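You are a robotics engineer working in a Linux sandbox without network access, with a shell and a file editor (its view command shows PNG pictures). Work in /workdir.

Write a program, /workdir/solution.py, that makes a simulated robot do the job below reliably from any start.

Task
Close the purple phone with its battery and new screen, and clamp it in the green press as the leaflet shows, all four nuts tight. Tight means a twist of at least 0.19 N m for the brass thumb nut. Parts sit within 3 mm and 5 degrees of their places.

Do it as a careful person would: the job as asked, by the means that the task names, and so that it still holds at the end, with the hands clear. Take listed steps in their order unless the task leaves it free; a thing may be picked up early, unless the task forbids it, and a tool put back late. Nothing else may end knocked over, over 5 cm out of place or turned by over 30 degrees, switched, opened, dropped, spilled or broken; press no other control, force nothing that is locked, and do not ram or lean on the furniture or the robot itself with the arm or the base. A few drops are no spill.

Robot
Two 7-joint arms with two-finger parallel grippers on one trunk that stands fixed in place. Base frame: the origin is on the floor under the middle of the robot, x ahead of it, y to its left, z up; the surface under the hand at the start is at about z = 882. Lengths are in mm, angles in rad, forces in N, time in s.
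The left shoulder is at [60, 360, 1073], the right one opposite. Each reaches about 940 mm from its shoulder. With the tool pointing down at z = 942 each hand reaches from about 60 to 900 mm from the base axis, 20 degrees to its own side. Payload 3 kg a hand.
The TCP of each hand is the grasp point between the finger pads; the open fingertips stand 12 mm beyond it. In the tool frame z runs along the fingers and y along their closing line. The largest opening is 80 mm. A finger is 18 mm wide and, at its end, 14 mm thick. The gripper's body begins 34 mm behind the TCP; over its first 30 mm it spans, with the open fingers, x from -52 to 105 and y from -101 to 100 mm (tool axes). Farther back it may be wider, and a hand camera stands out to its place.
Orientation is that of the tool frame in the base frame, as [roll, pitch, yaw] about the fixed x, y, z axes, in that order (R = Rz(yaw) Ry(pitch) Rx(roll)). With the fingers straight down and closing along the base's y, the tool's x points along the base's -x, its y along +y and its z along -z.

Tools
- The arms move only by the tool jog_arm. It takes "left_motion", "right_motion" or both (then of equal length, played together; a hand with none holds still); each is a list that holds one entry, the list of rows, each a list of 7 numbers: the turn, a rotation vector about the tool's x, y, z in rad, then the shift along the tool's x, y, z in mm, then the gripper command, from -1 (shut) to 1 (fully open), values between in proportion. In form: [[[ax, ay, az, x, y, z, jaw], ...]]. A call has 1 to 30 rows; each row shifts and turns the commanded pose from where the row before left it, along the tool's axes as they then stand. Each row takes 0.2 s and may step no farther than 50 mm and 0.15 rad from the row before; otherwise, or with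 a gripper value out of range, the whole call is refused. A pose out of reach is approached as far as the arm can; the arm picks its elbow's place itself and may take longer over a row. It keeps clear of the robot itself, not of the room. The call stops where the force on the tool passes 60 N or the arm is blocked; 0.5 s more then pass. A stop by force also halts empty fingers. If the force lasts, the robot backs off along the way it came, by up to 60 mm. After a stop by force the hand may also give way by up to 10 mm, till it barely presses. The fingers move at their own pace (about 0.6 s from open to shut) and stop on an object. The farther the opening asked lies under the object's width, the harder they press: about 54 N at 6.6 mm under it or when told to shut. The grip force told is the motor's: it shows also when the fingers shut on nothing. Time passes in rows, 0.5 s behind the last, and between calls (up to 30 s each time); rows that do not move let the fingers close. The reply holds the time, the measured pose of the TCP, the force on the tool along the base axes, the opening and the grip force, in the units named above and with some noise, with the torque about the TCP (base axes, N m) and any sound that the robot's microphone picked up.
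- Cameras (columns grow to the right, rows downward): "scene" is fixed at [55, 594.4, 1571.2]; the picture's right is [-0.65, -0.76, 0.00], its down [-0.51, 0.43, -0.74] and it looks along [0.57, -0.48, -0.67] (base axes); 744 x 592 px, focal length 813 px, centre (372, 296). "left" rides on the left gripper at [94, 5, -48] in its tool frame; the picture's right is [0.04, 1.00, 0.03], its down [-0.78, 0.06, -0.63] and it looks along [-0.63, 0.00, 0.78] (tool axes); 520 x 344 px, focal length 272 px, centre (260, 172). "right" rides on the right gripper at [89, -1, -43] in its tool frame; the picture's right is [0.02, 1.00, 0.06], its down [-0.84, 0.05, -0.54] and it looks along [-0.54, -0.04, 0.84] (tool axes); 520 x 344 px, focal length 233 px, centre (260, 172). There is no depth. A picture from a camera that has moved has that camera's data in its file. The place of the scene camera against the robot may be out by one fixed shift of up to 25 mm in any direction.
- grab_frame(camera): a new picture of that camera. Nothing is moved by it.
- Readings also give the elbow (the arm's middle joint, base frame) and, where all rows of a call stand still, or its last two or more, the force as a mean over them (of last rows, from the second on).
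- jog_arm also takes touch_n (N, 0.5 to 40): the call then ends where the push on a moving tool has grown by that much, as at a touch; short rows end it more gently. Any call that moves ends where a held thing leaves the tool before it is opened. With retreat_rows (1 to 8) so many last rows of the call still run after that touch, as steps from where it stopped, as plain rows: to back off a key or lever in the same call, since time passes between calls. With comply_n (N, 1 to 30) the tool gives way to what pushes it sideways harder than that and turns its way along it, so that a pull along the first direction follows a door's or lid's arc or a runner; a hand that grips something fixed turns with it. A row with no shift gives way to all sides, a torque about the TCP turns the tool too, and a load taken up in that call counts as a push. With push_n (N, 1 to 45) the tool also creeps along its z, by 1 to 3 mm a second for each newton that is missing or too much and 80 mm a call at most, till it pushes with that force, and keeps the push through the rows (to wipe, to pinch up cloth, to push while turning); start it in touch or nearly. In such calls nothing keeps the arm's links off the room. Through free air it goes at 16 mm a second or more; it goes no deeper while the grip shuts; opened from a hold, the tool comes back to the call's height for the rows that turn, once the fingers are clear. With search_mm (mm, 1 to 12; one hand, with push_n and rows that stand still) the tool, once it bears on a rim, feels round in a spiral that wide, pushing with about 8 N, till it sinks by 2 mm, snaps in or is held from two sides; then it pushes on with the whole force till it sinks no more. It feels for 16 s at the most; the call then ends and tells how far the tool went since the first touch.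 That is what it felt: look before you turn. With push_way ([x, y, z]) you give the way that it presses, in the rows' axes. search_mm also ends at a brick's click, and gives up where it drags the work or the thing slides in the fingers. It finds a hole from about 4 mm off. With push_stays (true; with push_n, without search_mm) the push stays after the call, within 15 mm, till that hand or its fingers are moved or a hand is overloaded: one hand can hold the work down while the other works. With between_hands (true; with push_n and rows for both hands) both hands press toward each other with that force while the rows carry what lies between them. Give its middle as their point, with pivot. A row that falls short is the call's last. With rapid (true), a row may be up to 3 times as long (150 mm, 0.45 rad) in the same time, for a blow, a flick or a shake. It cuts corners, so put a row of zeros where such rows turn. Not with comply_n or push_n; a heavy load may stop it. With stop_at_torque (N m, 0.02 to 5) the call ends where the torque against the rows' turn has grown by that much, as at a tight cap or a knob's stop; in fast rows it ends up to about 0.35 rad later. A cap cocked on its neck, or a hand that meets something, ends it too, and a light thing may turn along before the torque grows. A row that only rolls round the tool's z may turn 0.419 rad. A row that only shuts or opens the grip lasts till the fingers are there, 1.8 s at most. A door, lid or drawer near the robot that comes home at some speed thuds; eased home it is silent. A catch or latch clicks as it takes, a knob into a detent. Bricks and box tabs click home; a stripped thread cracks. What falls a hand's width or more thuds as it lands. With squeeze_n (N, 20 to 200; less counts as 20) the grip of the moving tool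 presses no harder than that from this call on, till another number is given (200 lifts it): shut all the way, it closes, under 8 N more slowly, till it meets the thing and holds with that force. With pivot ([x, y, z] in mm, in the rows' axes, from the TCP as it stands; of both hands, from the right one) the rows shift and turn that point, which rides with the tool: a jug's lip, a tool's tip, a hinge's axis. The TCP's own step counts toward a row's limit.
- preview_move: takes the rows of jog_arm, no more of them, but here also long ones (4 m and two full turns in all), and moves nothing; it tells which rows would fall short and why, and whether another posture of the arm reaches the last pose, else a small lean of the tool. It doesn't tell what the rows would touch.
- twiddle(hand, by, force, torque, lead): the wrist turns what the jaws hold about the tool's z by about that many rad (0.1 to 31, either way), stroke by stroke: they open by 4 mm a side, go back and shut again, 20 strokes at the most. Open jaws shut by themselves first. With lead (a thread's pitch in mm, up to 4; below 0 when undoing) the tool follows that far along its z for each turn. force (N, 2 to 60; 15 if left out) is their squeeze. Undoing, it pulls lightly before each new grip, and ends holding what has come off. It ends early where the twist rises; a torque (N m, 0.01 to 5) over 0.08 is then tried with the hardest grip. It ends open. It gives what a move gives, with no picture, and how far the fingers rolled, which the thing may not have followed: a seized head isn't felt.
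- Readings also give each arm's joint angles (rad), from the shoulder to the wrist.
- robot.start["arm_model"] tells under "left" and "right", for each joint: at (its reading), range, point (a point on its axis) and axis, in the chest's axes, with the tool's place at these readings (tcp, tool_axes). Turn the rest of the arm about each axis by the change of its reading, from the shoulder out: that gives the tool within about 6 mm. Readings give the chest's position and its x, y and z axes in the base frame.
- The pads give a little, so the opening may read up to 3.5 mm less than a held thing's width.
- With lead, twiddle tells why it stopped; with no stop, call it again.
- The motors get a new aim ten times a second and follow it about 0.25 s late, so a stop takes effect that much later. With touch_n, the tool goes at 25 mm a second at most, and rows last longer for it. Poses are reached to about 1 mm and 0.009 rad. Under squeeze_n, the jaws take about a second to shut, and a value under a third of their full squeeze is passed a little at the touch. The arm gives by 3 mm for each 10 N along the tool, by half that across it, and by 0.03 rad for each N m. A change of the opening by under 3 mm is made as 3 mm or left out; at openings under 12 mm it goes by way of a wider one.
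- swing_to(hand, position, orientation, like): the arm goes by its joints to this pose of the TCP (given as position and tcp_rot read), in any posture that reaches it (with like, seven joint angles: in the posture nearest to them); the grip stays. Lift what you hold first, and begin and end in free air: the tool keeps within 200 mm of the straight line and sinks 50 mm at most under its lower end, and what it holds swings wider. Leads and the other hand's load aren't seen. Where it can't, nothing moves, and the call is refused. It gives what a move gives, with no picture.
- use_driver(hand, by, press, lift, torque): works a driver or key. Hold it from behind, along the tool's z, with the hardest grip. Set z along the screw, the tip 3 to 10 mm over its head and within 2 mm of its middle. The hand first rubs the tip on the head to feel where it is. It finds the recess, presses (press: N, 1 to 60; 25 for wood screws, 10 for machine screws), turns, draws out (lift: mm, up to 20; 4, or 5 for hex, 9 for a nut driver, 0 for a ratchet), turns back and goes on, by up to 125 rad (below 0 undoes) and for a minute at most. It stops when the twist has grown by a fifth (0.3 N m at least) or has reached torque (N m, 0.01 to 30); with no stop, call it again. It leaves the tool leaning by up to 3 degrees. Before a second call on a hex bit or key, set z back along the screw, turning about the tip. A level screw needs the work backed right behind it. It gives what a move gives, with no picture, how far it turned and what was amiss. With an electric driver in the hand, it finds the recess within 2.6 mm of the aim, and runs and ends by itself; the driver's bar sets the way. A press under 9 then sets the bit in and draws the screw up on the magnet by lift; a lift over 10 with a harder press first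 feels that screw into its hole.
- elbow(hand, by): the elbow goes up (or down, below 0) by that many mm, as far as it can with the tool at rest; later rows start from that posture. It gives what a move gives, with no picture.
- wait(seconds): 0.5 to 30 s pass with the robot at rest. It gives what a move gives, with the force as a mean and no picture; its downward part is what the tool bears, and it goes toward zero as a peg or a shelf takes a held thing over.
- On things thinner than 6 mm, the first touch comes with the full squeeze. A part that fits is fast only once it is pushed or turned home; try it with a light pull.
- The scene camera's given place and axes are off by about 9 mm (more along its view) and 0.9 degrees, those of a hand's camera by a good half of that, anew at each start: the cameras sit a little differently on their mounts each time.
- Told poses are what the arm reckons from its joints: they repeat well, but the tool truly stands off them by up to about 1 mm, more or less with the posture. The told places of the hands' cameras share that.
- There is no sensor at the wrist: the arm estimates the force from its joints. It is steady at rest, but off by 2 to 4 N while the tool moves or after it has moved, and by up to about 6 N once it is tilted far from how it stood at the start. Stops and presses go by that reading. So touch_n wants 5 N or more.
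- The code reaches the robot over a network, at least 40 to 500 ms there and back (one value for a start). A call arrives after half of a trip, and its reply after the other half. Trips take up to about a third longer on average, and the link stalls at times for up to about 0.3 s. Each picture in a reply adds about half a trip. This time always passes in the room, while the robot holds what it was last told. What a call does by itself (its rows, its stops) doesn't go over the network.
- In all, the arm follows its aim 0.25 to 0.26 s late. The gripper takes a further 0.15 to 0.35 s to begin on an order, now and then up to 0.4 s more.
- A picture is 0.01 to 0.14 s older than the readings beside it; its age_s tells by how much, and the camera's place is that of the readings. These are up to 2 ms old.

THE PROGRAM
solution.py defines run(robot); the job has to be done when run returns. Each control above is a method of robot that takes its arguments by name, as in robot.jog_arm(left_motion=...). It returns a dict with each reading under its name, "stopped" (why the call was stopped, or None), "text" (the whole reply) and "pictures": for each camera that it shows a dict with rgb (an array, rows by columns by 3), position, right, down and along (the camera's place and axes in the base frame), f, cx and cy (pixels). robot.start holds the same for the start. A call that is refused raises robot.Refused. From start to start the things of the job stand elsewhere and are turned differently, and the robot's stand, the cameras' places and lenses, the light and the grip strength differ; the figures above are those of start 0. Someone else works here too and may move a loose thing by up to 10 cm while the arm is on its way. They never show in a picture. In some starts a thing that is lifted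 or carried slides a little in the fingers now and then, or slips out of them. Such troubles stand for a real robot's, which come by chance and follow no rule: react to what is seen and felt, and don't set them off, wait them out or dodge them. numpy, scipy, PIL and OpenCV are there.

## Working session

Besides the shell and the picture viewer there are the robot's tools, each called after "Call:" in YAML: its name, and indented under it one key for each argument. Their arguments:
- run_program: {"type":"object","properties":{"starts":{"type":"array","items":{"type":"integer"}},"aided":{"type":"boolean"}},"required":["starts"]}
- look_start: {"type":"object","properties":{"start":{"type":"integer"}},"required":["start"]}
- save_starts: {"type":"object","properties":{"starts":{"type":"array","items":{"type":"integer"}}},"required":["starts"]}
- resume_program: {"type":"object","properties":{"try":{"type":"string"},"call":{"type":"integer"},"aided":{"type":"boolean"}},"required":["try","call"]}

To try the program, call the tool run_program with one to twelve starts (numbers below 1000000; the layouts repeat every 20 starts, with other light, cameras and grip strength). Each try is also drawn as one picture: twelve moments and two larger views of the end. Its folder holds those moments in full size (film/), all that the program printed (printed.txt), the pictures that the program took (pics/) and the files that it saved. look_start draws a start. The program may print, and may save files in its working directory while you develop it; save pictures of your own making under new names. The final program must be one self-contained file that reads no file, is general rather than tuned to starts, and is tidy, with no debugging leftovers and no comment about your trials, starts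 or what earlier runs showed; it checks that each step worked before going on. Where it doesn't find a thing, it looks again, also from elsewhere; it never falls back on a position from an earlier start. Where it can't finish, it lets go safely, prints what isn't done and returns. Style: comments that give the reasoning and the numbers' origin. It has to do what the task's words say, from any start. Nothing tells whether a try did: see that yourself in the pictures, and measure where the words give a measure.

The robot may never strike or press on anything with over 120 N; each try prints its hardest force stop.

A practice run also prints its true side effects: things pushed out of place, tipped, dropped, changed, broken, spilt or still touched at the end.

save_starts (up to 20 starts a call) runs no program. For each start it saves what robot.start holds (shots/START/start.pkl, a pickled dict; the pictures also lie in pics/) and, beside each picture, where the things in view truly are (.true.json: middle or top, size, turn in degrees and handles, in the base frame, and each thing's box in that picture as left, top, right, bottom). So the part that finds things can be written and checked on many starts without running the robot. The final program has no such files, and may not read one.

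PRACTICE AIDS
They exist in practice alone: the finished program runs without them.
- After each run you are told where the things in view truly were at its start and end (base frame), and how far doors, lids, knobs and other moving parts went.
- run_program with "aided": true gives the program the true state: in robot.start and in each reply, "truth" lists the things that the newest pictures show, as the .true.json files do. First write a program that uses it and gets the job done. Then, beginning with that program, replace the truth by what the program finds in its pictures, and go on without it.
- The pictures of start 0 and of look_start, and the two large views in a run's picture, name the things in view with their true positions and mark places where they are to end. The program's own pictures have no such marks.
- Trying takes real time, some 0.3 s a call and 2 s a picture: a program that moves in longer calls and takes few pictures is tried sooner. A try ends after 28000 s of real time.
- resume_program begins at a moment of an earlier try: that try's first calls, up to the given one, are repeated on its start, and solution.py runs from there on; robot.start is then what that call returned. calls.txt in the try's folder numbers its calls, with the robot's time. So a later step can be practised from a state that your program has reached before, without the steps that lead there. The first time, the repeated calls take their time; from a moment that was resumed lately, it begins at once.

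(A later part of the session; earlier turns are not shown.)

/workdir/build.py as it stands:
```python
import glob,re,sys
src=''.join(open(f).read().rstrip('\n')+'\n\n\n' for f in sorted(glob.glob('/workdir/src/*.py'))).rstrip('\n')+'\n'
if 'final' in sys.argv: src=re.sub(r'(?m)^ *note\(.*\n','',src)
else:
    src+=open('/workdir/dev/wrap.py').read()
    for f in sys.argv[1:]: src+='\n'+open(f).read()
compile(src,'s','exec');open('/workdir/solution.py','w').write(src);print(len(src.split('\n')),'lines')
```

```bash
cd /workdir && cp -r src tmp/src_026 && python build.py final && python dev/lint.py; sed -n 1,300p solution.py
```

```text
1536 lines
unused candidates {'score'}
"""Closes the phone and clamps it in the screen press, in the leaflet's order.

Pad, phone, battery, screen, pad, pressure plate, four spacers, four thumb nuts.
The phone's green board and the screen's blue tab go to the press's yellow mark,
the battery's gold contact toward the phone's blue board.

The fits are about half a millimetre, while the told place of a hand camera is
off by 5 mm. So each hand first calibrates its camera on the press. After that
a thing is found by its colours and measured by fitting the edges of its model:
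before the grip, in the hand just over its place, and after it is let go.

Poses are 4 x 4 matrices; lengths are in mm, angles in rad.
"""
import contextlib

import cv2
import numpy as np
from scipy.spatial.transform import Rotation


class Trouble(Exception):
    """A step that did not work out; the text says what was amiss."""


# ---------------------------------------------------------------- geometry

UP = np.array([0.0, 0.0, 1.0])


def shift(x=0.0, y=0.0, z=0.0):
    pose = np.eye(4)
    pose[:3, 3] = x, y, z
    return pose


def turn(x=0.0, y=0.0, z=0.0):
    pose = np.eye(4)
    pose[:3, :3] = Rotation.from_rotvec([x, y, z]).as_matrix()
    return pose


def from_step(step):
    """The pose for a shift and a rotation vector (six numbers)."""
    return shift(*step[:3]) @ turn(*step[3:])


def step_between(start, end):
    """The shift and rotation vector from one pose to another, in the first one's axes."""
    relative = np.linalg.inv(start) @ end
    return np.r_[relative[:3, 3], Rotation.from_matrix(relative[:3, :3]).as_rotvec()]


def outward(pose, points):
    """Points given in the pose's frame, in the frame that the pose is given in."""
    return np.asarray(points) @ pose[:3, :3].T + pose[:3, 3]


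def inward(pose, points):
    return (np.asarray(points) - pose[:3, 3]) @ pose[:3, :3]


def unit(vectors):
    return vectors / (np.linalg.norm(vectors, axis=-1, keepdims=True) + 1e-9)


def wrap(angle, period=2 * np.pi):
    return (angle + period / 2) % period - period / 2


def heading(pose):
    """The turn about the vertical, read from the y axis, so that it suits things and tools alike."""
    return np.arctan2(-pose[0, 1], pose[1, 1])


def tilt(pose):
    return np.arccos(min(1.0, abs(pose[2, 2])))


def level_distance(one, other):
    return np.linalg.norm(one[:2, 3] - other[:2, 3])


DOWN = turn(y=np.pi)  # the tool with its fingers straight down, at heading 0


# ------------------------------------------------------------------ models
# Sizes were measured in calibrated close views and are those of a kit whose
# press is 176 mm long; all parts of a kit share one scale, found at run time.
# A model's origin is the middle of its underside, x runs along its length.

# Which way the colour (red, green, blue) changes when an edge is crossed inward.
ANY, DARKER, LIGHTER = (0, 0, 0), (-1, -1, -1), (1, 0.7, 0.4)
REDDER, YELLOWER, BRASSIER = (1, -0.5, -0.5), (1, 0.5, -0.3), (0.8, 0.1, -0.7)
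BLUER, GREENER, PURPLER = (0, 0.6, 1), (0, 1, 0), (0.3, -1, 0.7)


def outline(length, width, corner):
    """Points and outward normals round a rectangle with round corners (or a circle)."""
    points, normals = [], []
    spacing = np.clip(max(length, width) / 16, 1.0, 2.5)  # small marks are sharp, and so count for more
    half = np.array([length / 2 - corner, width / 2 - corner, 0])
    for quarter in range(4):
        normal, along = turn(z=quarter * np.pi / 2)[:3, :2].T
        side = 2 * abs(along @ half)
        count = int(side / spacing)
        for place in (np.arange(count) - (count - 1) / 2) * spacing:
            points.append(normal * (half + corner) + along * place)
            normals.append(normal)
        count = int(np.ceil(min(corner, 3 + 0.4 * corner)))
        for angle in (np.arange(count) + 0.5) * np.pi / 2 / max(count, 1):
            radial = normal * np.cos(angle) + along * np.sin(angle)
            points.append((normal + along) * half + radial * corner)
            normals.append(radial)
    return np.array(points), np.array(normals)


class Model:
    """A thing's solids (which hide and obstruct), edges (to measure it) and colours (to find it)."""

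    def __init__(self, name, length, width, height, symmetry):
        self.name, self.length, self.width, self.height = name, length, width, height
        self.symmetry = symmetry  # the turn after which it looks the same; 0 if it is round
        self.solids, self.patches = [], []
        self.edges = np.zeros((0, 15))

    def _add_edges(self, points, tangents, faces, least, bevel, tint):
        """An edge shows where the normal of its sight plane is within acos(least) of `faces`."""
        columns = [points, tangents, faces, [least], [bevel], unit(np.array(tint, float)), [len(self.solids) - 1]]
        rows = np.hstack([np.broadcast_to(c, (len(points), np.shape(c)[-1])) for c in columns])
        self.edges = np.vstack([self.edges, rows])

    def block(self, x, y, length, width, low, high, corner=0.0, bevel=0.0, tint=ANY, rims=(-1, 1)):
        """An upright block, seen by its silhouette; `rims` tells which of its lower and upper rim show."""
        middle = np.array([x, y, (low + high) / 2])
        half = np.array([length, width, high - low]) / 2
        self.solids.append((middle, half, corner))
        points, normals = outline(length, width, corner)
        heights = np.outer(np.arange(1.5 + bevel - half[2], half[2] - 1 - bevel, 2.0), UP)
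        for way in (1, -1):
            for rim in rims:
                axis = middle + points - normals * bevel + UP * rim * (half[2] - bevel)
                self._add_edges(axis, way * np.cross(UP, normals), unit(normals + rim * UP), 0.707, bevel, tint)
            for signs in np.array([[1, 1, 0], [1, -1, 0], [-1, 1, 0], [-1, -1, 0]]):
                self._add_edges(middle + signs * (half - corner) + heights, way * UP, unit(signs), 0.707, corner, tint)

    def mark(self, x, y, length, width, height, corner=0.0, tint=ANY, sunk=False):
        """The border of a flat patch or of a hole, at height 0 on the underside. Of a sunk one the far side shows."""
        points, normals = outline(length, width, corner)
        faces, least = (unit(normals + UP), 0.6) if sunk else (normals, 0.15)
        self._add_edges(points + [x, y, height], np.cross(UP if height else -UP, normals), faces, least, 0, tint)

    def paint(self, colour, weight, x, y, length, width, height, corner=0.0, band=None):
        """A patch (or a band inside its border) that has this colour, or lacks it if the weight is negative."""
        grid = (np.outer(np.arange(1, 3000), [0.754878, 0.569840]) % 1 - 0.5) * [length, width]  # an even scatter
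        depth = -rounded_distance(grid, np.array([length, width]) / 2, corner)
        grid = grid[(depth > 0) & (depth < (band or np.inf))][:100]
        self.patches.append((colour, weight, np.c_[grid + [x, y], np.full(len(grid), height)]))


def rounded_distance(points, half, corner):
    """Signed distance in the plane from a rectangle with round corners."""
    beyond = np.abs(points) - half + corner
    return np.linalg.norm(np.maximum(beyond, 0), axis=-1) + np.minimum(beyond.max(-1), 0) - corner


MAT, PEDESTAL = 5.0, 12.0  # the small parts lie on a mat, each flat one on a pedestal of its own
BASE_TOP, GUIDE_TOP, STUD_TOP = 14.0, 35.0, 59.2
STUDS = np.array([[-72.0, 43.0], [72.0, -43.0], [-72.0, -43.0], [72.0, 43.0]])  # crosswise
BAY_MIDDLE, BAY_FLOOR = 10.5, 2.8  # the battery's bay in the phone
HANDLE_WIDTH, HANDLE_TOP = 19.8, 34.0


def press_model():
    model = Model("press", 176, 112, BASE_TOP, 2 * np.pi)
    model.block(0, 0, 175.8, 111.5, 0, BASE_TOP, corner=6.2, bevel=1.0, tint=DARKER, rims=(1,))
    model.mark(79.55, 0, 11.4, 48.4, 13.8, tint=YELLOWER)
    for x, y in STUDS:
        model.block(np.sign(x) * 68.54, np.sign(y) * 26.04, 4.24, 16.2, BASE_TOP, 33, tint=LIGHTER, rims=(-1,))
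        model.block(np.sign(x) * 62.56, np.sign(y) * 32.02, 16.2, 4.24, BASE_TOP, 33, tint=LIGHTER, rims=(-1,))
        model.block(x, y, 7.45, 7.45, 26, 44, corner=3.72, rims=())
        model.block(x, y, 8, 8, 44, STUD_TOP, corner=4, bevel=1.2, rims=(1,))
    model.paint("green", 0.5, 0, 0, 174, 110, BASE_TOP, band=18)
    model.paint("green", -0.5, 0, 0, 204, 140, BASE_TOP, band=8)
    model.paint("green", 0.2, 0, 0, 100, 60, BASE_TOP)
    model.paint("yellow", 0.3, 79.5, 0, 9, 30, BASE_TOP)
    return model


def pad_model():
    model = Model("pad", 132, 59, 6, np.pi)
    model.block(0, 0, 132.3, 59.2, 0, 6, corner=4.9, bevel=1.0, tint=REDDER)
    model.paint("red", 1, 0, 0, 132, 59, 6)
    model.paint("red", -0.8, 0, 0, 150, 77, 6, band=6)
    return model


def phone_model():
    model = Model("phone", 132, 59, 7.6, 2 * np.pi)
    model.block(0, 0, 132.25, 59.25, 0.4, 7.6, corner=5.4, bevel=0.2, tint=PURPLER)
    model.mark(0, 0, 129.25, 56.05, 7.6, corner=3.7, tint=DARKER, sunk=True)  # inside of the rim
    model.mark(-43.05, 0, 40.75, 53.7, 4.8, corner=2, tint=BLUER, sunk=True)  # the two boards
    model.mark(53.85, 0, 19.35, 53.7, 5.8, corner=2, tint=GREENER, sunk=True)
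    model.mark(-41.05, 7.0, 22.05, 30.25, 6.15, tint=LIGHTER)  # the shield on the blue board
    model.paint("purple", 0.25, 0, 0, 132, 59, 8, band=2)
    model.paint("dark", 0.3, BAY_MIDDLE, 0, 62, 50, 5)
    model.paint("green", 0.3, 54, 0, 18, 52, 5)
    model.paint("pale", 0.15, -41.8, 7.3, 21, 29, 6)
    return model


def battery_model():
    model = Model("battery", 62, 50, 4, 2 * np.pi)
    model.block(0, 0, 62, 50.4, 0, 4, corner=2.3, bevel=1.0, rims=(1,))  # its sides mirror the ground: no lower rim
    model.mark(14.65, -15.1, 22.7, 10.0, 4.0, tint=LIGHTER)  # the bar code
    model.mark(-26.85, 0, 7.1, 47.7, 4.0, tint=DARKER)  # the black strip and the gold contact on it
    model.mark(-27.05, 13.95, 5.5, 12.4, 4.2, tint=YELLOWER)
    model.paint("pale", 0.3, 4, 0, 52, 48, 4)
    model.paint("dark", 0.35, -26.5, -8, 6, 30, 4)
    model.paint("yellow", 0.35, -26.5, 13.9, 5, 12, 4)
    model.paint("yellow", -0.5, -26.5, 13.9, 19, 26, 4, band=4)
    model.paint("dark", -0.5, 4, 0, 50, 46, 4)
    return model


def screen_model():
    model = Model("screen", 131.6, 58.4, 3, 2 * np.pi)
    model.block(0, 0, 131.65, 58.4, 0, 3, corner=4.9, bevel=0.4, tint=DARKER, rims=(1,))
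    model.mark(58.05, 18.1, 12.5, 12.6, 3, tint=BLUER)  # the tab
    model.mark(-62.55, 0, 2.5, 16.6, 3.1, tint=LIGHTER)  # the earpiece
    model.paint("dark", 0.45, 0, 0, 130, 57, 2.4)
    model.paint("dark", -0.4, 0, 0, 148, 75, 2.4, band=5)
    model.paint("blue", 0.3, 57.7, 18.6, 11, 11, 2.4)
    model.paint("dark", 0.25, 57.7, -10, 14, 36, 2.4)
    model.paint("blue", -0.5, -8, 0, 112, 55, 2.4)
    return model


def plate_model():
    model = Model("pressure plate", 168, 108, 8, np.pi)
    model.block(0, 0, 168.1, 108.2, 0.3, 7.7, corner=1.3, bevel=0.3)
    for x, y in STUDS:
        model.mark(x, y, 9.5, 9.5, 7.7, corner=4.75)
    model.block(0, 0, 63.5, HANDLE_WIDTH, 7.7, HANDLE_TOP, corner=3.2, bevel=3.2, tint=DARKER)
    model.paint("pale", 0.5, 0, 0, 166, 106, 8, band=22)
    model.paint("pale", -0.15, 0, 0, 186, 126, 8, band=7)
    model.paint("dark", 0.25, 0, 0, 58, 18, HANDLE_TOP)
    model.paint("dark", 0.25, 0, 0, 58, 18, 10)
    return model


def spacer_model(tint):
    model = Model("spacer", 20, 20, 8, 0)
    model.block(0, 0, 20.2, 20.2, 0, 8, corner=10.1, tint=tint)
    model.mark(0, 0, 8.7, 8.7, 8, corner=4.35, tint=DARKER)
    model.paint("white", 1.9, 0, 0, 19, 19, 8, corner=9.5, band=4.5)  # the weights sum to 0: only contrast counts
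    model.paint("white", -0.7, 0, 0, 6, 6, 8, corner=3)
    model.paint("white", -1.2, 0, 0, 35, 35, 5, corner=17.5, band=4)
    return model


def nut_model():
    model = Model("nut", 27.6, 27.6, 14, 0)  # twelve-sided: 28 over the corners, 27 over the flats
    model.block(0, 0, 15.5, 15.5, 0, 4.5, corner=7.75, rims=(-1,))  # the collar
    model.mark(0, 0, 8.2, 8.2, 0, corner=4.1, tint=DARKER)
    model.block(0, 0, 27.4, 27.4, 4.5, 14, corner=13.7, tint=BRASSIER)
    model.mark(0, 0, 8.2, 8.2, 14, corner=4.1, tint=DARKER)
    model.paint("yellow", 1, 0, 0, 26, 26, 14, corner=13, band=8)
    model.paint("yellow", -1, 0, 0, 48, 48, 9, corner=24, band=4)
    return model


def pedestal_model(part):
    """Its origin is on its top, where the part lay."""
    model = Model("pedestal", part.length, part.width, PEDESTAL, np.pi)
    model.block(0, 0, 0.85 * part.length, 0.8 * part.width, -PEDESTAL, 0)
    return model


PRESS, PAD, PHONE, BATTERY = press_model(), pad_model(), phone_model(), battery_model()
SCREEN, PLATE, SPACER, NUT = screen_model(), plate_model(), spacer_model(LIGHTER), nut_model()
SPACER_ON_PLATE = spacer_model(ANY)  # there it is no whiter than the ground
KIT = {PRESS: 1, PAD: 2, PHONE: 1, SCREEN: 1, PLATE: 1, BATTERY: 1, NUT: 4, SPACER: 4}
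PEDESTALS = {part: pedestal_model(part) for part in (PAD, PHONE, BATTERY, SCREEN, PLATE)}


class Thing:
    """One part, with the pose in which it was last seen."""

    def __init__(self, model, pose):
        self.model, self.pose = model, pose
        self.loose = True  # neither in a hand nor in the press
        self.grasp, self.span = None, None  # the tool's pose in its frame, and its size between the fingers
        self.turned, self.twist = 0.0, 0.0  # how far a nut has been screwed on, and how tight it was found


# ------------------------------------------------------------------ seeing

FINGERTIP = 12.0  # beyond the TCP
```

```bash
cd /workdir && sed -n 300,620p solution.py
```

```text
def hand_solids(opening):
    """Camera, body, cable box and fingers in the tool frame, from the robot's description."""
    boxes = [([95, 0, -60], [22, 22, 24]), ([0, 0, -64], [28, 101, 30]), ([-40, 0, -58], [12, 25, 22])]
    for side in (1, -1):
        boxes.append(([0, side * (opening / 2 + 7), 2], [9.5, 7, 10]))
        boxes.append(([0, side * (opening / 2 + 14), -21], [11, 14, 13]))
    return [(np.array(middle, float), np.array(half, float), 0.0) for middle, half in boxes]


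def ramp(value, low, high):
    return np.clip((value - low) / (high - low), 0, 1)


class Eye:
    """What has been learnt about one camera."""

    def __init__(self):
        self.error = np.eye(4)  # its true pose in the frame of its told pose
        self.grey = None  # the colour in which it shows the bench


class Shot:
    """One picture, with colours relative to the bench's, and the hand that took it."""

    def __init__(self, picture, eye, tool, opening, bias=np.eye(4)):
        self.eye, self.tool, self.opening = eye, tool, opening
        self.told = np.eye(4)
        self.told[:3] = np.stack([picture[key] for key in ("right", "down", "along", "position")], axis=1)
        self.told = bias @ self.told
        self.focal = picture["f"]
        self.centre = np.array([picture["cx"], picture["cy"]]) - 0.5  # pixel 0 spans 0 to 1
        rgb = cv2.GaussianBlur(np.asarray(picture["rgb"], np.float32), (0, 0), 0.6)
        if eye.grey is None:
            eye.grey = self._bench_colour(rgb)
        self.rgb = rgb / eye.grey
        self.sway = np.zeros(6)  # the arm's own error in this posture, while several shots are fitted together
        self._colours = None

    @staticmethod
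    def _bench_colour(rgb):
        """Most of a wide view is bench, wall and paper: the commonest hue is grey under this light."""
        pixels = rgb.reshape(-1, 3)[::7] + 1
        pixels = pixels[pixels.sum(1) > np.percentile(pixels.sum(1), 40)]
        hues = pixels / pixels.sum(1, keepdims=True)
        spread = np.linalg.norm(hues - np.median(hues, axis=0), axis=1)
        return np.median(pixels[spread < np.median(spread)], axis=0)

    @property
    def camera(self):
        return self.told @ self.eye.error @ from_step(self.sway)

    def pixels(self, points):
        seen = inward(self.camera, points)
        return self.centre + self.focal * seen[..., :2] / np.maximum(seen[..., 2:], 1)

    def inside(self, pixels, margin):
        return np.all((pixels > margin) & (pixels < np.array(self.rgb.shape[1::-1]) - 1 - margin), axis=-1)

    def shows(self, points):
        """Which points are in the picture and not behind the hand."""
        seen = self.inside(self.pixels(points), 3)
        seen[seen] = ~hidden_by(hand_solids(self.opening)[1:], inward(self.tool, points[seen]),
                                inward(self.tool, self.camera[:3, 3]), 1.0).any(1)
        return seen

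    def colour(self, name):
        """For each pixel, from 0 to 1, how clearly it has the named colour."""
        if self._colours is None:
            red, green, blue = np.moveaxis(self.rgb, -1, 0)
            most, least = self.rgb.max(-1), self.rgb.min(-1)
            size = most + 0.15  # keeps the grain of dark pixels from passing for a hue
            neutral = ramp((most - least) / size, 0.36, 0.22)
            self._colours = {
                "red": ramp((red - green) / size, 0.3, 0.45) * ramp((green - blue) / size, 0.2, 0.1),
                "yellow": ramp((np.minimum(red, green) - blue) / size, 0.12, 0.24),
                "green": ramp((green - np.maximum(red, 0.92 * blue)) / size, 0.05, 0.13)
                * ramp((green - blue) / size, 0.0, 0.05),
                "blue": ramp((np.minimum(blue, 1.25 * green) - red) / size, 0.15, 0.28)
                * ramp((blue - green) / size, -0.06, 0.0),
                "purple": ramp((np.minimum(1.15 * red, blue) - green) / size, 0.03, 0.12)
                * ramp((blue - green) / size, 0.08, 0.16),
                "dark": ramp(most, 0.7, 0.5) * ramp((most - least) / size, 0.3, 0.18),
                "pale": neutral * ramp(most, 0.55, 0.75),
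                "white": ramp(np.log(least + 0.1), np.log(0.3), np.log(2.0)),
            }
        return self._colours[name]


def sample(image, pixels, outside=cv2.BORDER_REPLICATE):
    pixels = np.ascontiguousarray(pixels, np.float32)
    return cv2.remap(image, pixels, None, cv2.INTER_LINEAR, borderMode=outside)


def hidden_by(solids, points, viewpoint, grow):
    """For each point and solid: does the solid's box cut the line from the point to the viewpoint?"""
    middles = np.array([middle for middle, _, _ in solids])
    halves = np.array([half for _, half, _ in solids]) + grow
    ways = unit(viewpoint - points)[:, None] + 1e-9
    one, other = (middles - halves - points[:, None]) / ways, (middles + halves - points[:, None]) / ways
    enter, leave = np.minimum(one, other).max(-1), np.maximum(one, other).min(-1)
    return (leave > np.maximum(enter, 1.5)) & (enter < np.linalg.norm(viewpoint - points, axis=1)[:, None])


# How far a pose may be off, along and about the thing's own x, y and z.
LYING = np.array([15, 15, 6, 0.002, 0.002, 0.3])
ANYHOW = np.array([15, 15, 15, 0.4, 0.4, 0.4])
STANDING = np.array([0.3, 0.3, 0.02, 0.0001, 0.0001, 0.003])
PUSHED = np.array([8, 8, 0.02, 0.0001, 0.0001, 0.08])
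HELD = np.array([1, 1, 0.1, 0.003, 0.02, 0.01])
HELD_ROUND = np.array([0.15, 0.3, 2, 0.0001, 0.0001, 0.0001])
SLID = np.array([5, 0.5, 3, 0.005, 0.2, 0.01])
SWAY = np.array([0.25] * 3 + [0.001] * 3)  # a told tool pose is true to about 1 mm at worst
MOUNT = np.array([5, 5, 12, 0.012, 0.012, 0.012])  # a hand camera's told place; it is worst along the view
# How far an edge is sought (pixels), round by round.
FAR, WIDE, NARROW = (30, 22), (14, 10, 7, 5, 3.5, 2.5, 2), (6, 4, 3, 2, 2)
LEAFLET_GAP, LEAFLET_LEAN = 15.0, 0.4  # the leaflet leans back from just behind the long mat
TIPPED = 0.2  # a round part that leans more than this cannot be taken along its axis


class Scene:
    """The things found so far, and the means to find and measure them."""

    def __init__(self):
        self.scale, self.scale_doubt = 0.97, 0.05  # until the press is measured
        self.things, self.pedestals = [], []
        self.bench = 880.0  # the height of its top: as the task tells it, until the press is measured
        self.back = shift(x=1000)  # on the far edge of the long mat, with x toward the leaflet

    def solids(self, thing):
        return [(middle * self.scale, half * self.scale, corner * self.scale)
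                for middle, half, corner in thing.model.solids]

    def middle(self, thing):
        return outward(thing.pose, UP * thing.model.height * self.scale / 2)

    def leaning(self, thing, lean):
        """The pose that the thing would have, with its middle where it is, if it leant so from level."""
        foot = shift(z=-thing.model.height * self.scale / 2)
        return shift(*self.middle(thing)) @ turn(z=heading(thing.pose)) @ lean @ foot

    def loose(self, model):
        return [thing for thing in self.things if thing.model is model and thing.loose]

    def missing(self, model):
        return KIT[model] - sum(thing.model is model for thing in self.things)

    def _in_sight(self, thing, shot, points):
        """Which of the thing's points are in the picture, and neither behind the hand nor behind another thing."""
        seen = shot.shows(points)
        for other in self.things:
            if other is not thing and level_distance(other.pose, thing.pose) < 160:
                viewpoint = inward(other.pose, shot.camera[:3, 3])
                seen[seen] = ~hidden_by(self.solids(other), inward(other.pose, points[seen]), viewpoint, 0).any(1)
        return seen

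    def _visible_edges(self, thing, shot):
        """The model's edge points that this shot shows, with their tangents, normals and tints."""
        axis, tangent, faces, least, bevel, tint, owner = np.split(thing.model.edges, [3, 6, 9, 10, 11, 14], axis=1)
        viewpoint = shot.camera[:3, 3]
        normal = unit(np.cross(tangent, inward(thing.pose, viewpoint) - axis * self.scale))
        local = (axis + bevel * normal) * self.scale
        keep = np.flatnonzero((normal * faces).sum(1) > least[:, 0])
        keep = keep[self._in_sight(thing, shot, outward(thing.pose, local[keep]))]
        own = hidden_by(self.solids(thing), local[keep] + 0.6 * normal[keep], inward(thing.pose, viewpoint), 0)
        own[np.arange(len(keep)), owner[keep, 0].astype(int)] = False
        keep = keep[~own.any(1)]
        return local[keep], tangent[keep], normal[keep], tint[keep]

    def _match_edges(self, thing, shot, reach):
        """Seeks each visible edge across its run. Gives its point, the way sought and the miss (NaN: none found)."""
        local, tangent, normal, tint = self._visible_edges(thing, shot)
        if not len(local):
            return local, np.zeros((0, 2)), np.zeros(0)
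        pixels, ahead, outside = (shot.pixels(outward(thing.pose, local + d)) for d in (0, tangent, normal))
        along = unit(ahead - pixels)
        across = along[:, ::-1] * [1, -1]
        across *= np.sign((across * (outside - pixels)).sum(1, keepdims=True))
        offsets = np.arange(-reach - 1, reach + 1.1, 0.5)
        line = pixels[:, None] + offsets[:, None] * across[:, None]
        profile = sum(sample(shot.rgb, line + side * along[:, None]) for side in (-1, 0, 1)) / 3
        change = profile[:, :-2] - profile[:, 2:]
        strength = np.where(tint.any(1)[:, None], (change * tint[:, None]).sum(2), np.linalg.norm(change, axis=2))
        before, here, after = strength[:, :-2], strength[:, 1:-1], strength[:, 2:]
        offsets = offsets[2:-2]
        # Grain makes steps of up to 0.03 of the bench's brightness per pixel.
        merit = here * ((here >= before) & (here > after) & (here > 0.035)) * np.exp(-2 * (offsets / reach) ** 2)
        best = np.arange(len(local)), merit.argmax(1)
        bend = np.minimum(before[best] - 2 * here[best] + after[best], -1e-6)
        miss = offsets[best[1]] + 0.25 * (before[best] - after[best]) / bend
        return local, across, np.where(merit[best] > 0, miss, np.nan)

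    def _edge_equations(self, thing, shot, reach):
        """The misses, and how they change with the thing's pose, the camera's pose and the scale."""
        local, across, miss = self._match_edges(thing, shot, reach)
        found = np.isfinite(miss)
        local, across, miss = local[found], across[found], miss[found]
        relative = np.linalg.inv(shot.camera) @ thing.pose
        seen = outward(relative, local)
        slope = np.c_[across, -(across * seen[:, :2]).sum(1) / seen[:, 2]] * shot.focal / seen[:, 2:]
        own = slope @ relative[:3, :3]
        return miss, np.c_[own, np.cross(local, own)], -np.c_[slope, np.cross(seen, slope)], (own * local).sum(1)

    def fit(self, thing, shots, doubt, reaches=WIDE, calibrate=False):
        """Moves the thing's pose onto the edges in the shots; `calibrate` also fits the camera's mount and the scale.

        Unknowns: the pose (6), the mount (6), the scale (1), and each shot's sway (6 each).
        Returns the share of the visible edges that lie within a pixel of the model.
        """
        eye, first = shots[0].eye, thing.pose
        fixed = 1e-6
        doubts = np.r_[doubt[:5], doubt[5] if thing.model.symmetry else fixed,
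                       np.r_[MOUNT, self.scale_doubt] if calibrate else [fixed] * 7,
                       np.tile(SWAY if len(shots) > 1 else [fixed] * 6, len(shots))]
        for reach in reaches:
            rows, misses = [], []
            for index, shot in enumerate(shots):
                miss, by_pose, by_camera, by_scale = self._edge_equations(thing, shot, reach)
                row = np.zeros((len(miss), len(doubts)))
                row[:, :13] = np.c_[by_pose, by_camera, by_scale]
                row[:, 13 + 6 * index:19 + 6 * index] = by_camera
                rows.append(row * doubts)
                misses.append(miss)
            rows, misses = np.vstack(rows), np.concatenate(misses)
            strain = np.r_[step_between(first, thing.pose), step_between(np.eye(4), eye.error) * calibrate, 0,
                           np.concatenate([shot.sway for shot in shots])] / doubts
            step = np.zeros(len(doubts))
            for spread in np.array([1, 0.5, 0.3, 0.25]) * reach:  # Cauchy weights shed the wrong matches
                weighted = rows.T / (1 + ((misses - rows @ step) / spread) ** 2) ** 2
                step = np.linalg.solve(weighted @ rows + np.eye(len(doubts)), weighted @ misses - strain)
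            step *= doubts
            thing.pose = thing.pose @ from_step(step[:6])
            if calibrate:
                eye.error = eye.error @ from_step(step[6:12])
                self.scale *= 1 + step[12]
            for index, shot in enumerate(shots):
                shot.sway = shot.sway + step[13 + 6 * index:19 + 6 * index]
        share = self.edge_share(thing, shots)
        for shot in shots:
            shot.sway = np.zeros(6)
        return share

    def refit(self, thing, shots, share, starts, doubt, reaches=WIDE):
        """After a poor fit, tries again from other poses and with more freedom. Only a clear gain is kept."""
        if share < 0.75:
            least, best = max(share + 0.15, 0.65), thing.pose
            for thing.pose in starts:
                tried = self.fit(thing, shots, doubt, reaches)
                if tried > least:
                    share, least, best = tried, tried, thing.pose
            thing.pose = best
        return share

    def line_up(self, thing, shot):
        """Finds the thing in this shot alone, and sways the shot's camera until it shows the thing at its pose.

        A wide search from one guess could take the edge of a mat for the thing's. Tells whether it was found.
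        """
        def starts():
            yield from (known @ shift(x, y) for x in range(-16, 17, 8) for y in range(-16, 17, 8))
            yield from self.candidates(thing.model, shot, self.bench, 2, [])

        known = thing.pose
        share = self.refit(thing, [shot], self.fit(thing, [shot], LYING), starts(), LYING, WIDE[1:])
        shot.sway = step_between(shot.camera, known @ np.linalg.inv(thing.pose) @ shot.camera) * (share > 0.6)
        thing.pose = known
        return share > 0.6

    def move_press(self, change):
        """Notes that the press has moved, with all that is in it."""
        for thing in self.things:
            if not thing.loose:
                thing.pose = change @ thing.pose

    def catch_up(self, landmark, shot):
        """Follows the press by its landmark, if that has gone farther than it could by its play on the studs."""
        def starts():
            yield from ((known, NARROW), (known, WIDE))
            for pose in self.candidates(landmark.model, shot, known[2, 3], 2, []):
                swing = wrap(heading(pose) - heading(known), landmark.model.symmetry)
                yield shift(*pose[:3, 3]) @ turn(z=swing) @ shift(*-known[:3, 3]) @ known, WIDE

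        known, best, least = landmark.pose, landmark.pose, 0.55
        for start, reaches in starts():
            self.move_press(start @ np.linalg.inv(landmark.pose))
            share = self.fit(landmark, [shot], PUSHED, reaches)
            if share > least:
                best, least = landmark.pose, share + 0.05
            landmark.pose = start
            if share > 0.75:
                break
        step = step_between(known, best)
        far = np.hypot(*step[:2]) + abs(step[5]) * landmark.model.length / 2 > 3.5
        self.move_press((best if far else known) @ np.linalg.inv(landmark.pose))

    def edge_share(self, thing, shots):
        misses = np.concatenate([self._match_edges(thing, shot, 2)[2] for shot in shots])
        return np.sum(np.abs(misses) < 1) / max(len(misses), 30)

    def belies(self, thing, shot, count, share):
        """Whether the shot ought to show that many of the thing's edge points, and shows less than that share."""
        return len(self._visible_edges(thing, shot)[0]) > count and self.edge_share(thing, [shot]) < share

    def colour_match(self, thing, shot):
        """How well the colours at the thing's pose suit it (1 at best), and the share of it that is in sight."""
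        pose = thing.pose if thing.model.symmetry else self.leaning(thing, turn())  # a blob, however it lies
        match, sight = 0.0, []
        for colour, weight, points in thing.model.patches:
            points = outward(pose, points * self.scale)
            seen = self._in_sight(thing, shot, points)
            if seen.any():
                match += weight * sample(shot.colour(colour), shot.pixels(points[seen])[None]).mean()
            if weight > 0:
                sight.append(seen.mean())
        return match, min(sight)

    def colour_matches(self, thing, shots):
        """The matches, 1 at most, in those shots that have the thing in sight."""
        return [min(match, 1) for match, sight in (self.colour_match(thing, shot) for shot in shots) if sight > 0.4]

    def candidates(self, model, shot, foot, count, others):
```

```bash
cd /workdir && sed -n 620,925p solution.py
```

```text
    def candidates(self, model, shot, foot, count, others):
        """The likeliest poses at this height, clear of the others: the colour patches are slid over a plan view."""
        cell = np.clip(model.length / 35, 1.5, 3.5)
        camera = shot.camera[:3, 3]
        radius = 1.7 * (camera[2] - foot)  # flatter views than 30 degrees tell too little
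        ticks = np.arange(-radius, radius, cell)
        grid = np.stack(np.meshgrid(camera[0] + ticks, camera[1] + ticks, [foot], indexing="ij"), -1)[:, :, 0]
        seen = shot.shows(grid.reshape(-1, 3)).reshape(grid.shape[:2]) & (inward(self.back, grid)[..., 0] < 45)
        if not seen.any():
            return []
        left, top, columns, rows = cv2.boundingRect(seen.astype(np.uint8))
        grid, seen = grid[top:top + rows, left:left + columns], seen[top:top + rows, left:left + columns]
        border = int(np.hypot(model.length + 30, model.width + 30) / 2 / cell) + 4
        headings = np.arange(0, model.symmetry, 0.12) if model.symmetry else [0.0]
        scores = np.zeros((len(headings), rows, columns), np.float32)
        for colour, weight, points in model.patches:
            points = points[:24 if model.symmetry else None] * self.scale
            layer = sample(shot.colour(colour), shot.pixels(grid + UP * points[0, 2]))
            layer *= weight / len(points)
            layer[~seen] = unseen = layer[seen].mean()
            layer = np.pad(layer, border, constant_values=unseen)
            for score, angle in zip(scores, headings):
                for row, column, _ in np.rint(outward(turn(z=angle), points) / cell).astype(int) + border:
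                    score += layer[row:row + rows, column:column + columns]
        best, poses = scores.max(0) * seen * (inward(self.back, grid)[..., 0] < LEAFLET_GAP), []
        while len(poses) < count and best.max() > 0.2:
            row, column = np.unravel_index(best.argmax(), best.shape)
            if self.clearance(grid[row, column][None] + UP * model.height / 2, others) > min(model.width / 4, 8):
                poses.append(shift(*grid[row, column]) @ turn(z=headings[scores[:, row, column].argmax()]))
            best[np.linalg.norm(grid - grid[row, column], axis=-1) < 0.8 * model.width] = 0
        return poses

    def measure(self, thing, shots, reaches=WIDE):
        """Fits a loose thing. Whether it lies askew or upside down can only be told from several shots."""
        starts = []
        if len(shots) > 1:
            leans = [turn(lean * np.cos(way), lean * np.sin(way)) for way in np.arange(8) * np.pi / 4
                     for lean in ((0.3,) if thing.model.symmetry else (0.7, 1.5))]
            starts = [self.leaning(thing, lean) for lean in [turn()] + leans + [DOWN] * (thing.model is NUT)]
        share = self.fit(thing, shots, LYING if tilt(thing.pose) < 0.03 else ANYHOW, reaches)
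        return self.refit(thing, shots, share, starts, ANYHOW)

    def confirm(self, thing, shots, reaches=WIDE):
        """Measures the thing and tells how well its edges and colours show: 0, with its pose unchanged, if not."""
        before = thing.pose
        share = self.measure(thing, shots, reaches)
        match = np.mean(self.colour_matches(thing, shots) or 0)
        if share > 0.5 and share * match > (0.4 if tilt(thing.pose) < 1 else 0.25):  # on edge it shows less colour
            return share * match
        thing.pose = before
        return 0

    def refresh(self, shot):
        """Forgets the loose things that a close shot shows to be gone, and looks in it for those that are missing."""
        for thing in [thing for thing in self.things if thing.loose and level_distance(thing.pose, shot.camera) < 200]:
            match, sight = self.colour_match(thing, shot)
            if sight > 0.9 and match < 0.3 and not self.confirm(thing, [shot]):
                self.things.remove(thing)
        for model in KIT:
            self.find(model, shot)

    def find(self, model, shot):
        """Looks for the missing parts of this kind, at the height at which they are laid out."""
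        if not self.missing(model):
            return
        foot = self.bench + (0 if model is PRESS else PEDESTAL - 1 if model.symmetry else MAT - 1)
        for pose in self.candidates(model, shot, foot, self.missing(model) + 2, self.things):
            thing = Thing(model, pose)
            if self.missing(model) and self.confirm(thing, [shot], WIDE if model.symmetry else NARROW):
                if self.clearance(self.middle(thing)[None], self.things) > 2:
                    self.things.append(thing)

    def find_fallen(self, model, shots):
        """Looks for one part that may lie any way up, from the bare bench to the top of the pressure plate."""
        alike, guesses = [thing for thing in self.things if thing.model is model], []
        for shot in shots:
            viewpoint = shot.camera[:3, 3]
            for height in (3, 18, 33, 48):
                for pose in self.candidates(model, shot, self.bench + height, KIT[model] + 1, []):
                    way = unit(self.middle(Thing(model, pose)) - viewpoint)
                    if all(np.linalg.norm(np.cross(way, self.middle(known) - viewpoint)) > 16 for known in alike):
                        guesses.append(Thing(model, pose))
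        # Only at its true height do the shots agree on its place.
        guesses.sort(key=lambda thing: -np.mean(self.colour_matches(thing, shots) + [0]))
        best, least, tried = [], 0, []
        for thing in guesses:
            middle = self.middle(thing)
            if len(tried) < 5 and all(np.linalg.norm(middle - other) > 10 for other in tried):
                tried.append(middle)
                shots.sort(key=lambda shot: (~shot.shows(middle[None])[0], level_distance(thing.pose, shot.camera)))
                merit = self.confirm(thing, shots[:3])
                if merit > least and self.clearance(self.middle(thing)[None], alike) > 2:
                    best, least = [thing], merit
        self.things += best

    def leave_pedestal(self, thing):
        """Notes the pedestal that a flat part is first taken from."""
        model = PEDESTALS.get(thing.model)
        known = [pedestal for pedestal in self.pedestals if pedestal.model is model]
        if model and len(known) < sum(other.model is thing.model and not other.loose for other in self.things):
            self.pedestals.append(Thing(model, shift(*thing.pose[:3, 3]) @ turn(z=heading(thing.pose))))

    def find_back(self, press, shots):
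        """Finds the far edge of the long mat: the longest straight run of blue that ends away from the press."""
        grid = outward(press.pose, np.moveaxis(np.mgrid[100:450:2, -550:300:2, 5:6], 0, -1)[:, :, 0])
        points = []
        for shot in shots:
            seen = shot.shows(grid.reshape(-1, 3)).reshape(grid.shape[:2])
            blue = sample(shot.colour("blue"), shot.pixels(grid)) > 0.5
            points.append(grid[:-1][blue[:-1] & ~blue[1:] & seen[1:]])
        points, most = np.vstack(points), 75  # 150 mm at least
        for angle in heading(press.pose) + np.arange(-0.5, 0.5, 0.01):
            counts, bounds = np.histogram(inward(turn(z=angle), points)[:, 0], np.arange(0, 1200, 2))
            counts = np.convolve(counts, np.ones(3), "same")
            if counts.max() > most:
                most, self.back = counts.max(), turn(z=angle) @ shift(x=bounds[counts.argmax()] + 1)

    def clearance(self, points, things):
        """The least distance of the points from these things, which count as reaching down to the bench."""
        least = np.inf
        for thing in things:
            local = inward(thing.pose, points)
            local = local[np.linalg.norm(local, axis=1) < thing.model.length * 0.7 + 30]
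            for middle, half, corner in self.solids(thing) if len(local) else ():
                beside = rounded_distance(local[:, :2] - middle[:2], half[:2], corner)
                least = min(least, np.maximum(beside, local[:, 2] - middle[2] - half[2]).min())
        return least

    def room(self, points):
        """The least distance of the points from the leaflet."""
        local = inward(self.back, points) - [LEAFLET_GAP, 0, self.bench]
        return (local @ [-np.cos(LEAFLET_LEAN), 0, np.sin(LEAFLET_LEAN)]).min()


# ------------------------------------------------------------------ moving

ROW_SHIFT, ROW_TURN, ROW_ROLL = 45.0, 0.14, 0.41  # just under what one row may do


class Arm:
    """One arm with its hand and camera."""

    def __init__(self, robot, side):
        self.robot, self.side, self.reply = robot, side, robot.start
        self.way = 1 if side == "left" else -1  # along y, to its own side
        joints = robot.start["arm_model"][side]
        self.shoulder = shift(*np.add(robot.start["chest position"], joints["point"][0]))
        # The last joint's range, as the tool's heading less the arm's bearing.
        self.wrist_way = -np.sign(np.dot(joints["axis"][6], joints["tool_axes"][2]))
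        self.twist_range = np.sort(self.wrist_way * np.array(joints["range"][6]))
        self.eye = Eye()
        self.bias = np.eye(4)  # carries this arm's told poses into the frame that both arms share
        self.opening = 80.0  # as last asked
        self.load = None  # the thing that the jaws have been shut on
        self.aim = self.pose  # rows start from the commanded pose, which is not told and so is reckoned here

    def reading(self, name):
        return np.asarray(self.reply[f"{self.side}_{name}"], float)

    @property
    def pose(self):
        rotation = Rotation.from_euler("xyz", self.reading("tcp_rot")).as_rotvec()
        return self.bias @ from_step(np.r_[self.reading("position"), rotation])

    @property
    def width(self):
        return float(self.reading("gripper_width"))

    @property
    def torque(self):
        """About the vertical."""
        return float(self.reading("ft_torque")[2])

    def bearing(self, pose):
        x, y = pose[:2, 3] - self.shoulder[:2, 3]
        return np.arctan2(y, x)

    def twist(self, pose):
        """About where the wrist stands when the tool has this pose."""
        middle = self.twist_range.mean()
        return middle + wrap(heading(pose) - self.bearing(pose) - middle)

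    def wrist_room(self, pose):
        return np.ptp(self.twist_range) / 2 - abs(self.twist(pose) - self.twist_range.mean())

    def reach_room(self, pose):
        """How much farther the arm could stretch. Its links, from arm_model: 719 mm to the wrist, 88 across, 207."""
        x, y, z = inward(pose, self.shoulder[:3, 3])
        return 719 - np.hypot(np.hypot(x, y) - 88, z + 207)

    def ease(self, pose):
        """How far a place on the bench lies inside the ring that the upright hand reaches; 40 mm are plenty."""
        distance = level_distance(self.shoulder, pose)
        return min(distance - 260, 795 - distance, 40)

    def within_reach(self, pose):
        while self.reach_room(pose) < 20:
            pose = shift(*5 * unit(self.shoulder[:2, 3] - pose[:2, 3])) @ pose
        return pose

    def look(self):
        picture = self.robot.grab_frame(camera=self.side)["pictures"][self.side]
        return Shot(picture, self.eye, self.pose, self.width, self.bias)

    def line(self, start, end, stride=ROW_SHIFT):
        """One pose for each row of a straight move. The hand turns the way that the wrist can."""
        swing = self.twist(end) + self.bearing(end) - self.twist(start) - self.bearing(start)
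        lean = step_between(turn(z=swing) @ start, end)[3:]
        travel = end[:3, 3] - start[:3, 3]
        count = int(max(np.linalg.norm(travel) / stride, (abs(swing) + np.linalg.norm(lean)) / ROW_TURN)) + 1
        return [shift(*start[:3, 3] + part * travel) @ turn(z=part * swing) @ shift(*-start[:3, 3]) @ start
                @ turn(*part * lean) for part in np.arange(1, count + 1) / count]

    def order(self, control, **arguments):
        try:
            self.reply = control(**arguments)
        except self.robot.Refused as refusal:
            raise Trouble(f"a move of the {self.side} arm was refused ({refusal})") from refusal

    def play(self, path, **options):
        """Runs through the poses, a row for each. Returns why the robot stopped early, or None."""
        for first in range(0, len(path), 30):
            poses = [self.aim] + path[first:first + 30]
            steps = [step_between(start, end) for start, end in zip(poses, poses[1:])]
            rows = [np.r_[step[3:], step[:3], self.opening / 40 - 1].tolist() for step in steps]
            self.order(self.robot.jog_arm, **{f"{self.side}_motion": [rows]}, **options)
            self.aim = poses[-1]
            if self.reply["stopped"]:
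                self.aim = self.pose
                return self.reply["stopped"]
        return None

    def go(self, *waypoints, stride=ROW_SHIFT):
        """Moves through free air."""
        path = []
        for start, end in zip((self.aim,) + waypoints, waypoints):
            path += self.line(start, end, stride) + [end]  # the row at rest lets the lagging arm catch up
        travel = np.linalg.norm(path[-1][:3, 3] - self.aim[:3, 3])
        stopped = self.play(path)
        miss = step_between(self.aim, self.pose)
        if stopped or np.linalg.norm(miss[:3]) > 8 or np.linalg.norm(miss[3:]) > 0.06:
            self.aim = self.pose
            raise Trouble(f"the {self.side} arm did not get where it was sent ({stopped or 'it fell short'})")
        self.correct_aim(min(0.3 + travel / 200, 0.85))

    def correct_aim(self, trust):
        """The reckoning drifts with the way gone, while a free move lands only 0.3 mm off by chance."""
        self.aim = self.aim @ from_step(step_between(self.aim, self.pose) * np.repeat([trust, 0.3], 3))

    def feel(self, *waypoints, force, stride=5.0):
        """Moves slowly and stops at a touch. Returns how far short of the last waypoint the tool stands."""
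        path = []
        for start, end in zip((self.aim,) + waypoints, waypoints):
            path += self.line(start, end, stride)
        if self.play(path, touch_n=force):
            # The commanded pose is left on the line, as far along as the tool got.
            way = unit(end[:3, 3] - start[:3, 3])
            self.aim = shift(*way * (way @ (self.pose[:3, 3] - end[:3, 3]))) @ end
        return unit(end[:3, 3] - start[:3, 3]) @ (end[:3, 3] - self.pose[:3, 3])

    def swing(self, pose):
        """Goes by the joints to a pose high over the bench, in the posture most like the one that it began in."""
        told = np.linalg.inv(self.bias) @ pose
        self.order(self.robot.swing_to, hand=self.side, position=told[:3, 3].tolist(),
                   orientation=Rotation.from_matrix(told[:3, :3]).as_euler("xyz").tolist(),
                   like=list(self.robot.start[f"{self.side}_joint angles"]))
        self.aim = self.pose
        if self.reply["stopped"]:
            raise Trouble(f"the {self.side} arm did not get where it was sent ({self.reply['stopped']})")

    def set_jaws(self, opening, **options):
        self.opening = opening
        self.play([self.aim], **options)

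    def roll(self, start, angle, sink=0.0, stride=ROW_ROLL, **options):
        """Steps to the start, then turns about the tool's axis, clockwise as seen from above, and sinks along it."""
        count = int(abs(angle) / stride) + 1
        path = self.line(self.aim, start)
        path += [start @ shift(z=part * sink) @ turn(z=part * angle) for part in np.arange(1, count + 1) / count]
        stopped = self.play(path, **options)
        if abs(step_between(self.aim, self.pose)[5]) > 0.08:  # the wrist has come to its stop
            self.aim = self.pose
        return stopped

    @property
    def wrist(self):
        """The wrist's true twist."""
        return self.wrist_way * self.reading("joint angles")[6]


# ----------------------------------------------------------------- the job

class Grip:
    """How a part is held."""

    def __init__(self, spans, tips, spare, squeeze, play=0.0):
        self.spans = spans  # between the fingers: across the part and, if that fits the hand, along it
        self.tips = tips  # the fingertips' height over its underside
        self.spare = spare  # how much higher they may stay and still hold it
        self.squeeze = squeeze
        self.play = play  # how far from its middle the fingers may take it


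GENTLE, FULL = 20, 200  # the least and the greatest squeeze that can be asked for
GRIPS = {
    PAD: Grip([59], 0.8, 2.5, GENTLE, play=20),
```

```bash
cd /workdir && sed -n 268,368p src/50_job.py
```

```text
            planned = thing.pose
            self.plan_grasp(thing, goal, far)
            arm.opening = thing.span + GAP
            self.travel(arm, thing.pose @ thing.grasp @ shift(z=-38))
            shots.append(arm.look())
            scene.measure(thing, shots)
            note("  lies", [round(scene.edge_share(thing, [shot]), 2).item() for shot in shots], thing.pose, truth=thing)
            if scene.belies(thing, shots[-1], 30, 0.45):
                self.give_up_on(thing, shots[-1])
            if tilt(np.linalg.inv(planned) @ thing.pose) < 0.1:
                return
        raise Trouble(f"it cannot be told how the {thing.model.name} lies")

    def pick(self, thing):
        """Puts the fingers round the thing, grips it and lifts it off."""
        scene, arm, grip = self.scene, self.arm, GRIPS[thing.model]
        tool = thing.pose @ thing.grasp
        self.balked.append(tool)
        short = arm.feel(tool @ shift(z=-25), tool, force=8)
        note("  short", short, step_between(tool, arm.pose) * [1, 1, 1, 1e3, 1e3, 1e3], arm.reading("ft_force"))
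        if short > grip.spare:
            raise Trouble(f"the fingers met something beside the {thing.model.name}")
        thing.grasp = np.linalg.inv(thing.pose) @ arm.pose
        # Shut all the way, the jaws would fold a pad once it begins to bow.
        arm.set_jaws(thing.span - 2.5 if thing.model is PAD else 0.0, squeeze_n=grip.squeeze)
        note("  gripped", arm.width, thing.span, arm.reading("finger_force"))
        arm.load, thing.loose = thing, False
        self.check_hold()
        self.balked.pop()
        scene.leave_pedestal(thing)
        arm.go(shift(z=10) @ arm.aim, stride=10)

    def holds(self):
        """The pads give, so the opening reads up to 3.5 mm less than what is held; a nut's flats take 2 more."""
        return -5.5 < self.arm.width - self.arm.load.span < 2.5 and self.arm.reading("finger_force") > 3

    def check_hold(self):
        if not self.holds():
            raise Trouble(f"the {self.arm.load.model.name} is not between the fingers")

    def release(self):
        arm = self.arm
        if arm.load:
            span = min(arm.load.span, arm.width + 3.5)
            if arm.load.model is BATTERY:  # the fingers slip off the phone's rim, and must not pinch its sides then
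                span = max(span, PHONE.width * self.scene.scale)
            arm.set_jaws(span + GAP)
            arm.load = None

    def let_go(self):
        """Opens the jaws and lifts the hand clear."""
        self.release()
        rise = self.scene.bench + CARRY + FINGERTIP - self.arm.aim[2, 3]
        if rise > 3:
            self.arm.go(shift(z=rise) @ self.arm.aim)

    def turn_over(self):
        """Passes an upturned nut to the other hand: high over the bench, face to face, with the fingers crossed."""
        giver, taker, nut = self.arm, self.other(self.arm), self.arm.load
        grasp = turn(z=heading(nut.grasp) + np.pi / 2) @ shift(z=GRIPS[NUT].tips + FINGERTIP) @ DOWN
        meeting = shift(450, 0, self.scene.bench + 350)  # before the chest, where both arms reach
        try:
            taker.set_jaws(nut.span + 2 * GAP)
            giver.swing(meeting @ turn(x=-giver.way * np.pi / 2) @ DOWN @ turn(z=np.pi / 4))
            tool = giver.pose @ np.linalg.inv(nut.grasp) @ grasp
            taker.swing(tool @ shift(z=-160))
            taker.play([tool @ shift(z=-back) for back in (120, 80, 40)])
            if taker.play([tool], touch_n=15):
                raise Trouble("the fingers do not get round a nut")
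            taker.set_jaws(0.0, squeeze_n=GENTLE)
            self.release()
            self.arm, taker.load, nut.grasp = taker, nut, grasp
            note("  handed", taker.width, taker.reading("finger_force"), taker.reading("ft_force"), truth=nut)
        finally:
            for arm in (taker, giver):
                arm.play([arm.aim @ shift(z=-back) for back in (40, 80)])
            for arm in (taker, giver):
                arm.swing(self.berth(arm))

    def set_aside(self):
        """Stands the held thing on a vacant pedestal, from where either arm can take it afresh."""
        scene, arm, thing = self.scene, self.arm, self.arm.load
        others = [other for other in scene.things if other is not thing]

        def merit(pose):  # free, in reach, and as far as may be from the press and the leaflet
            top = pose[None, :3, 3]
            return (scene.clearance(top, others) > 20, min(arm.ease(pose) for arm in self.arms) > 0,
                    min(level_distance(pose, self.press.pose), scene.room(top)))

        spot = max((pedestal.pose for pedestal in scene.pedestals
                    if not thing.model.symmetry or pedestal.model is PEDESTALS[thing.model]), key=merit)
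        if thing.model.symmetry:
            spot = self.turned(thing.model, spot, thing.grasp)
            tool = spot @ thing.grasp
        else:  # a tipped part is righted as far as the hand can lean this low, and falls flat from there
            spot = shift(*spot[:3, 3]) @ turn(z=heading(self.press.pose))
            lean = np.clip(np.arctan2(thing.grasp[2, 0], -thing.grasp[2, 2]), -0.3, 0.65)
            middle = UP * thing.model.height / 2
            tool = spot @ shift(*middle) @ turn(y=lean) @ DOWN @ shift(*-inward(thing.grasp, middle))
        self.travel(arm, shift(z=20) @ tool, CARRY + FINGERTIP + GRIPS[thing.model].tips)
        short = arm.feel(shift(z=-PEDESTAL) @ tool, force=7, stride=2)
```

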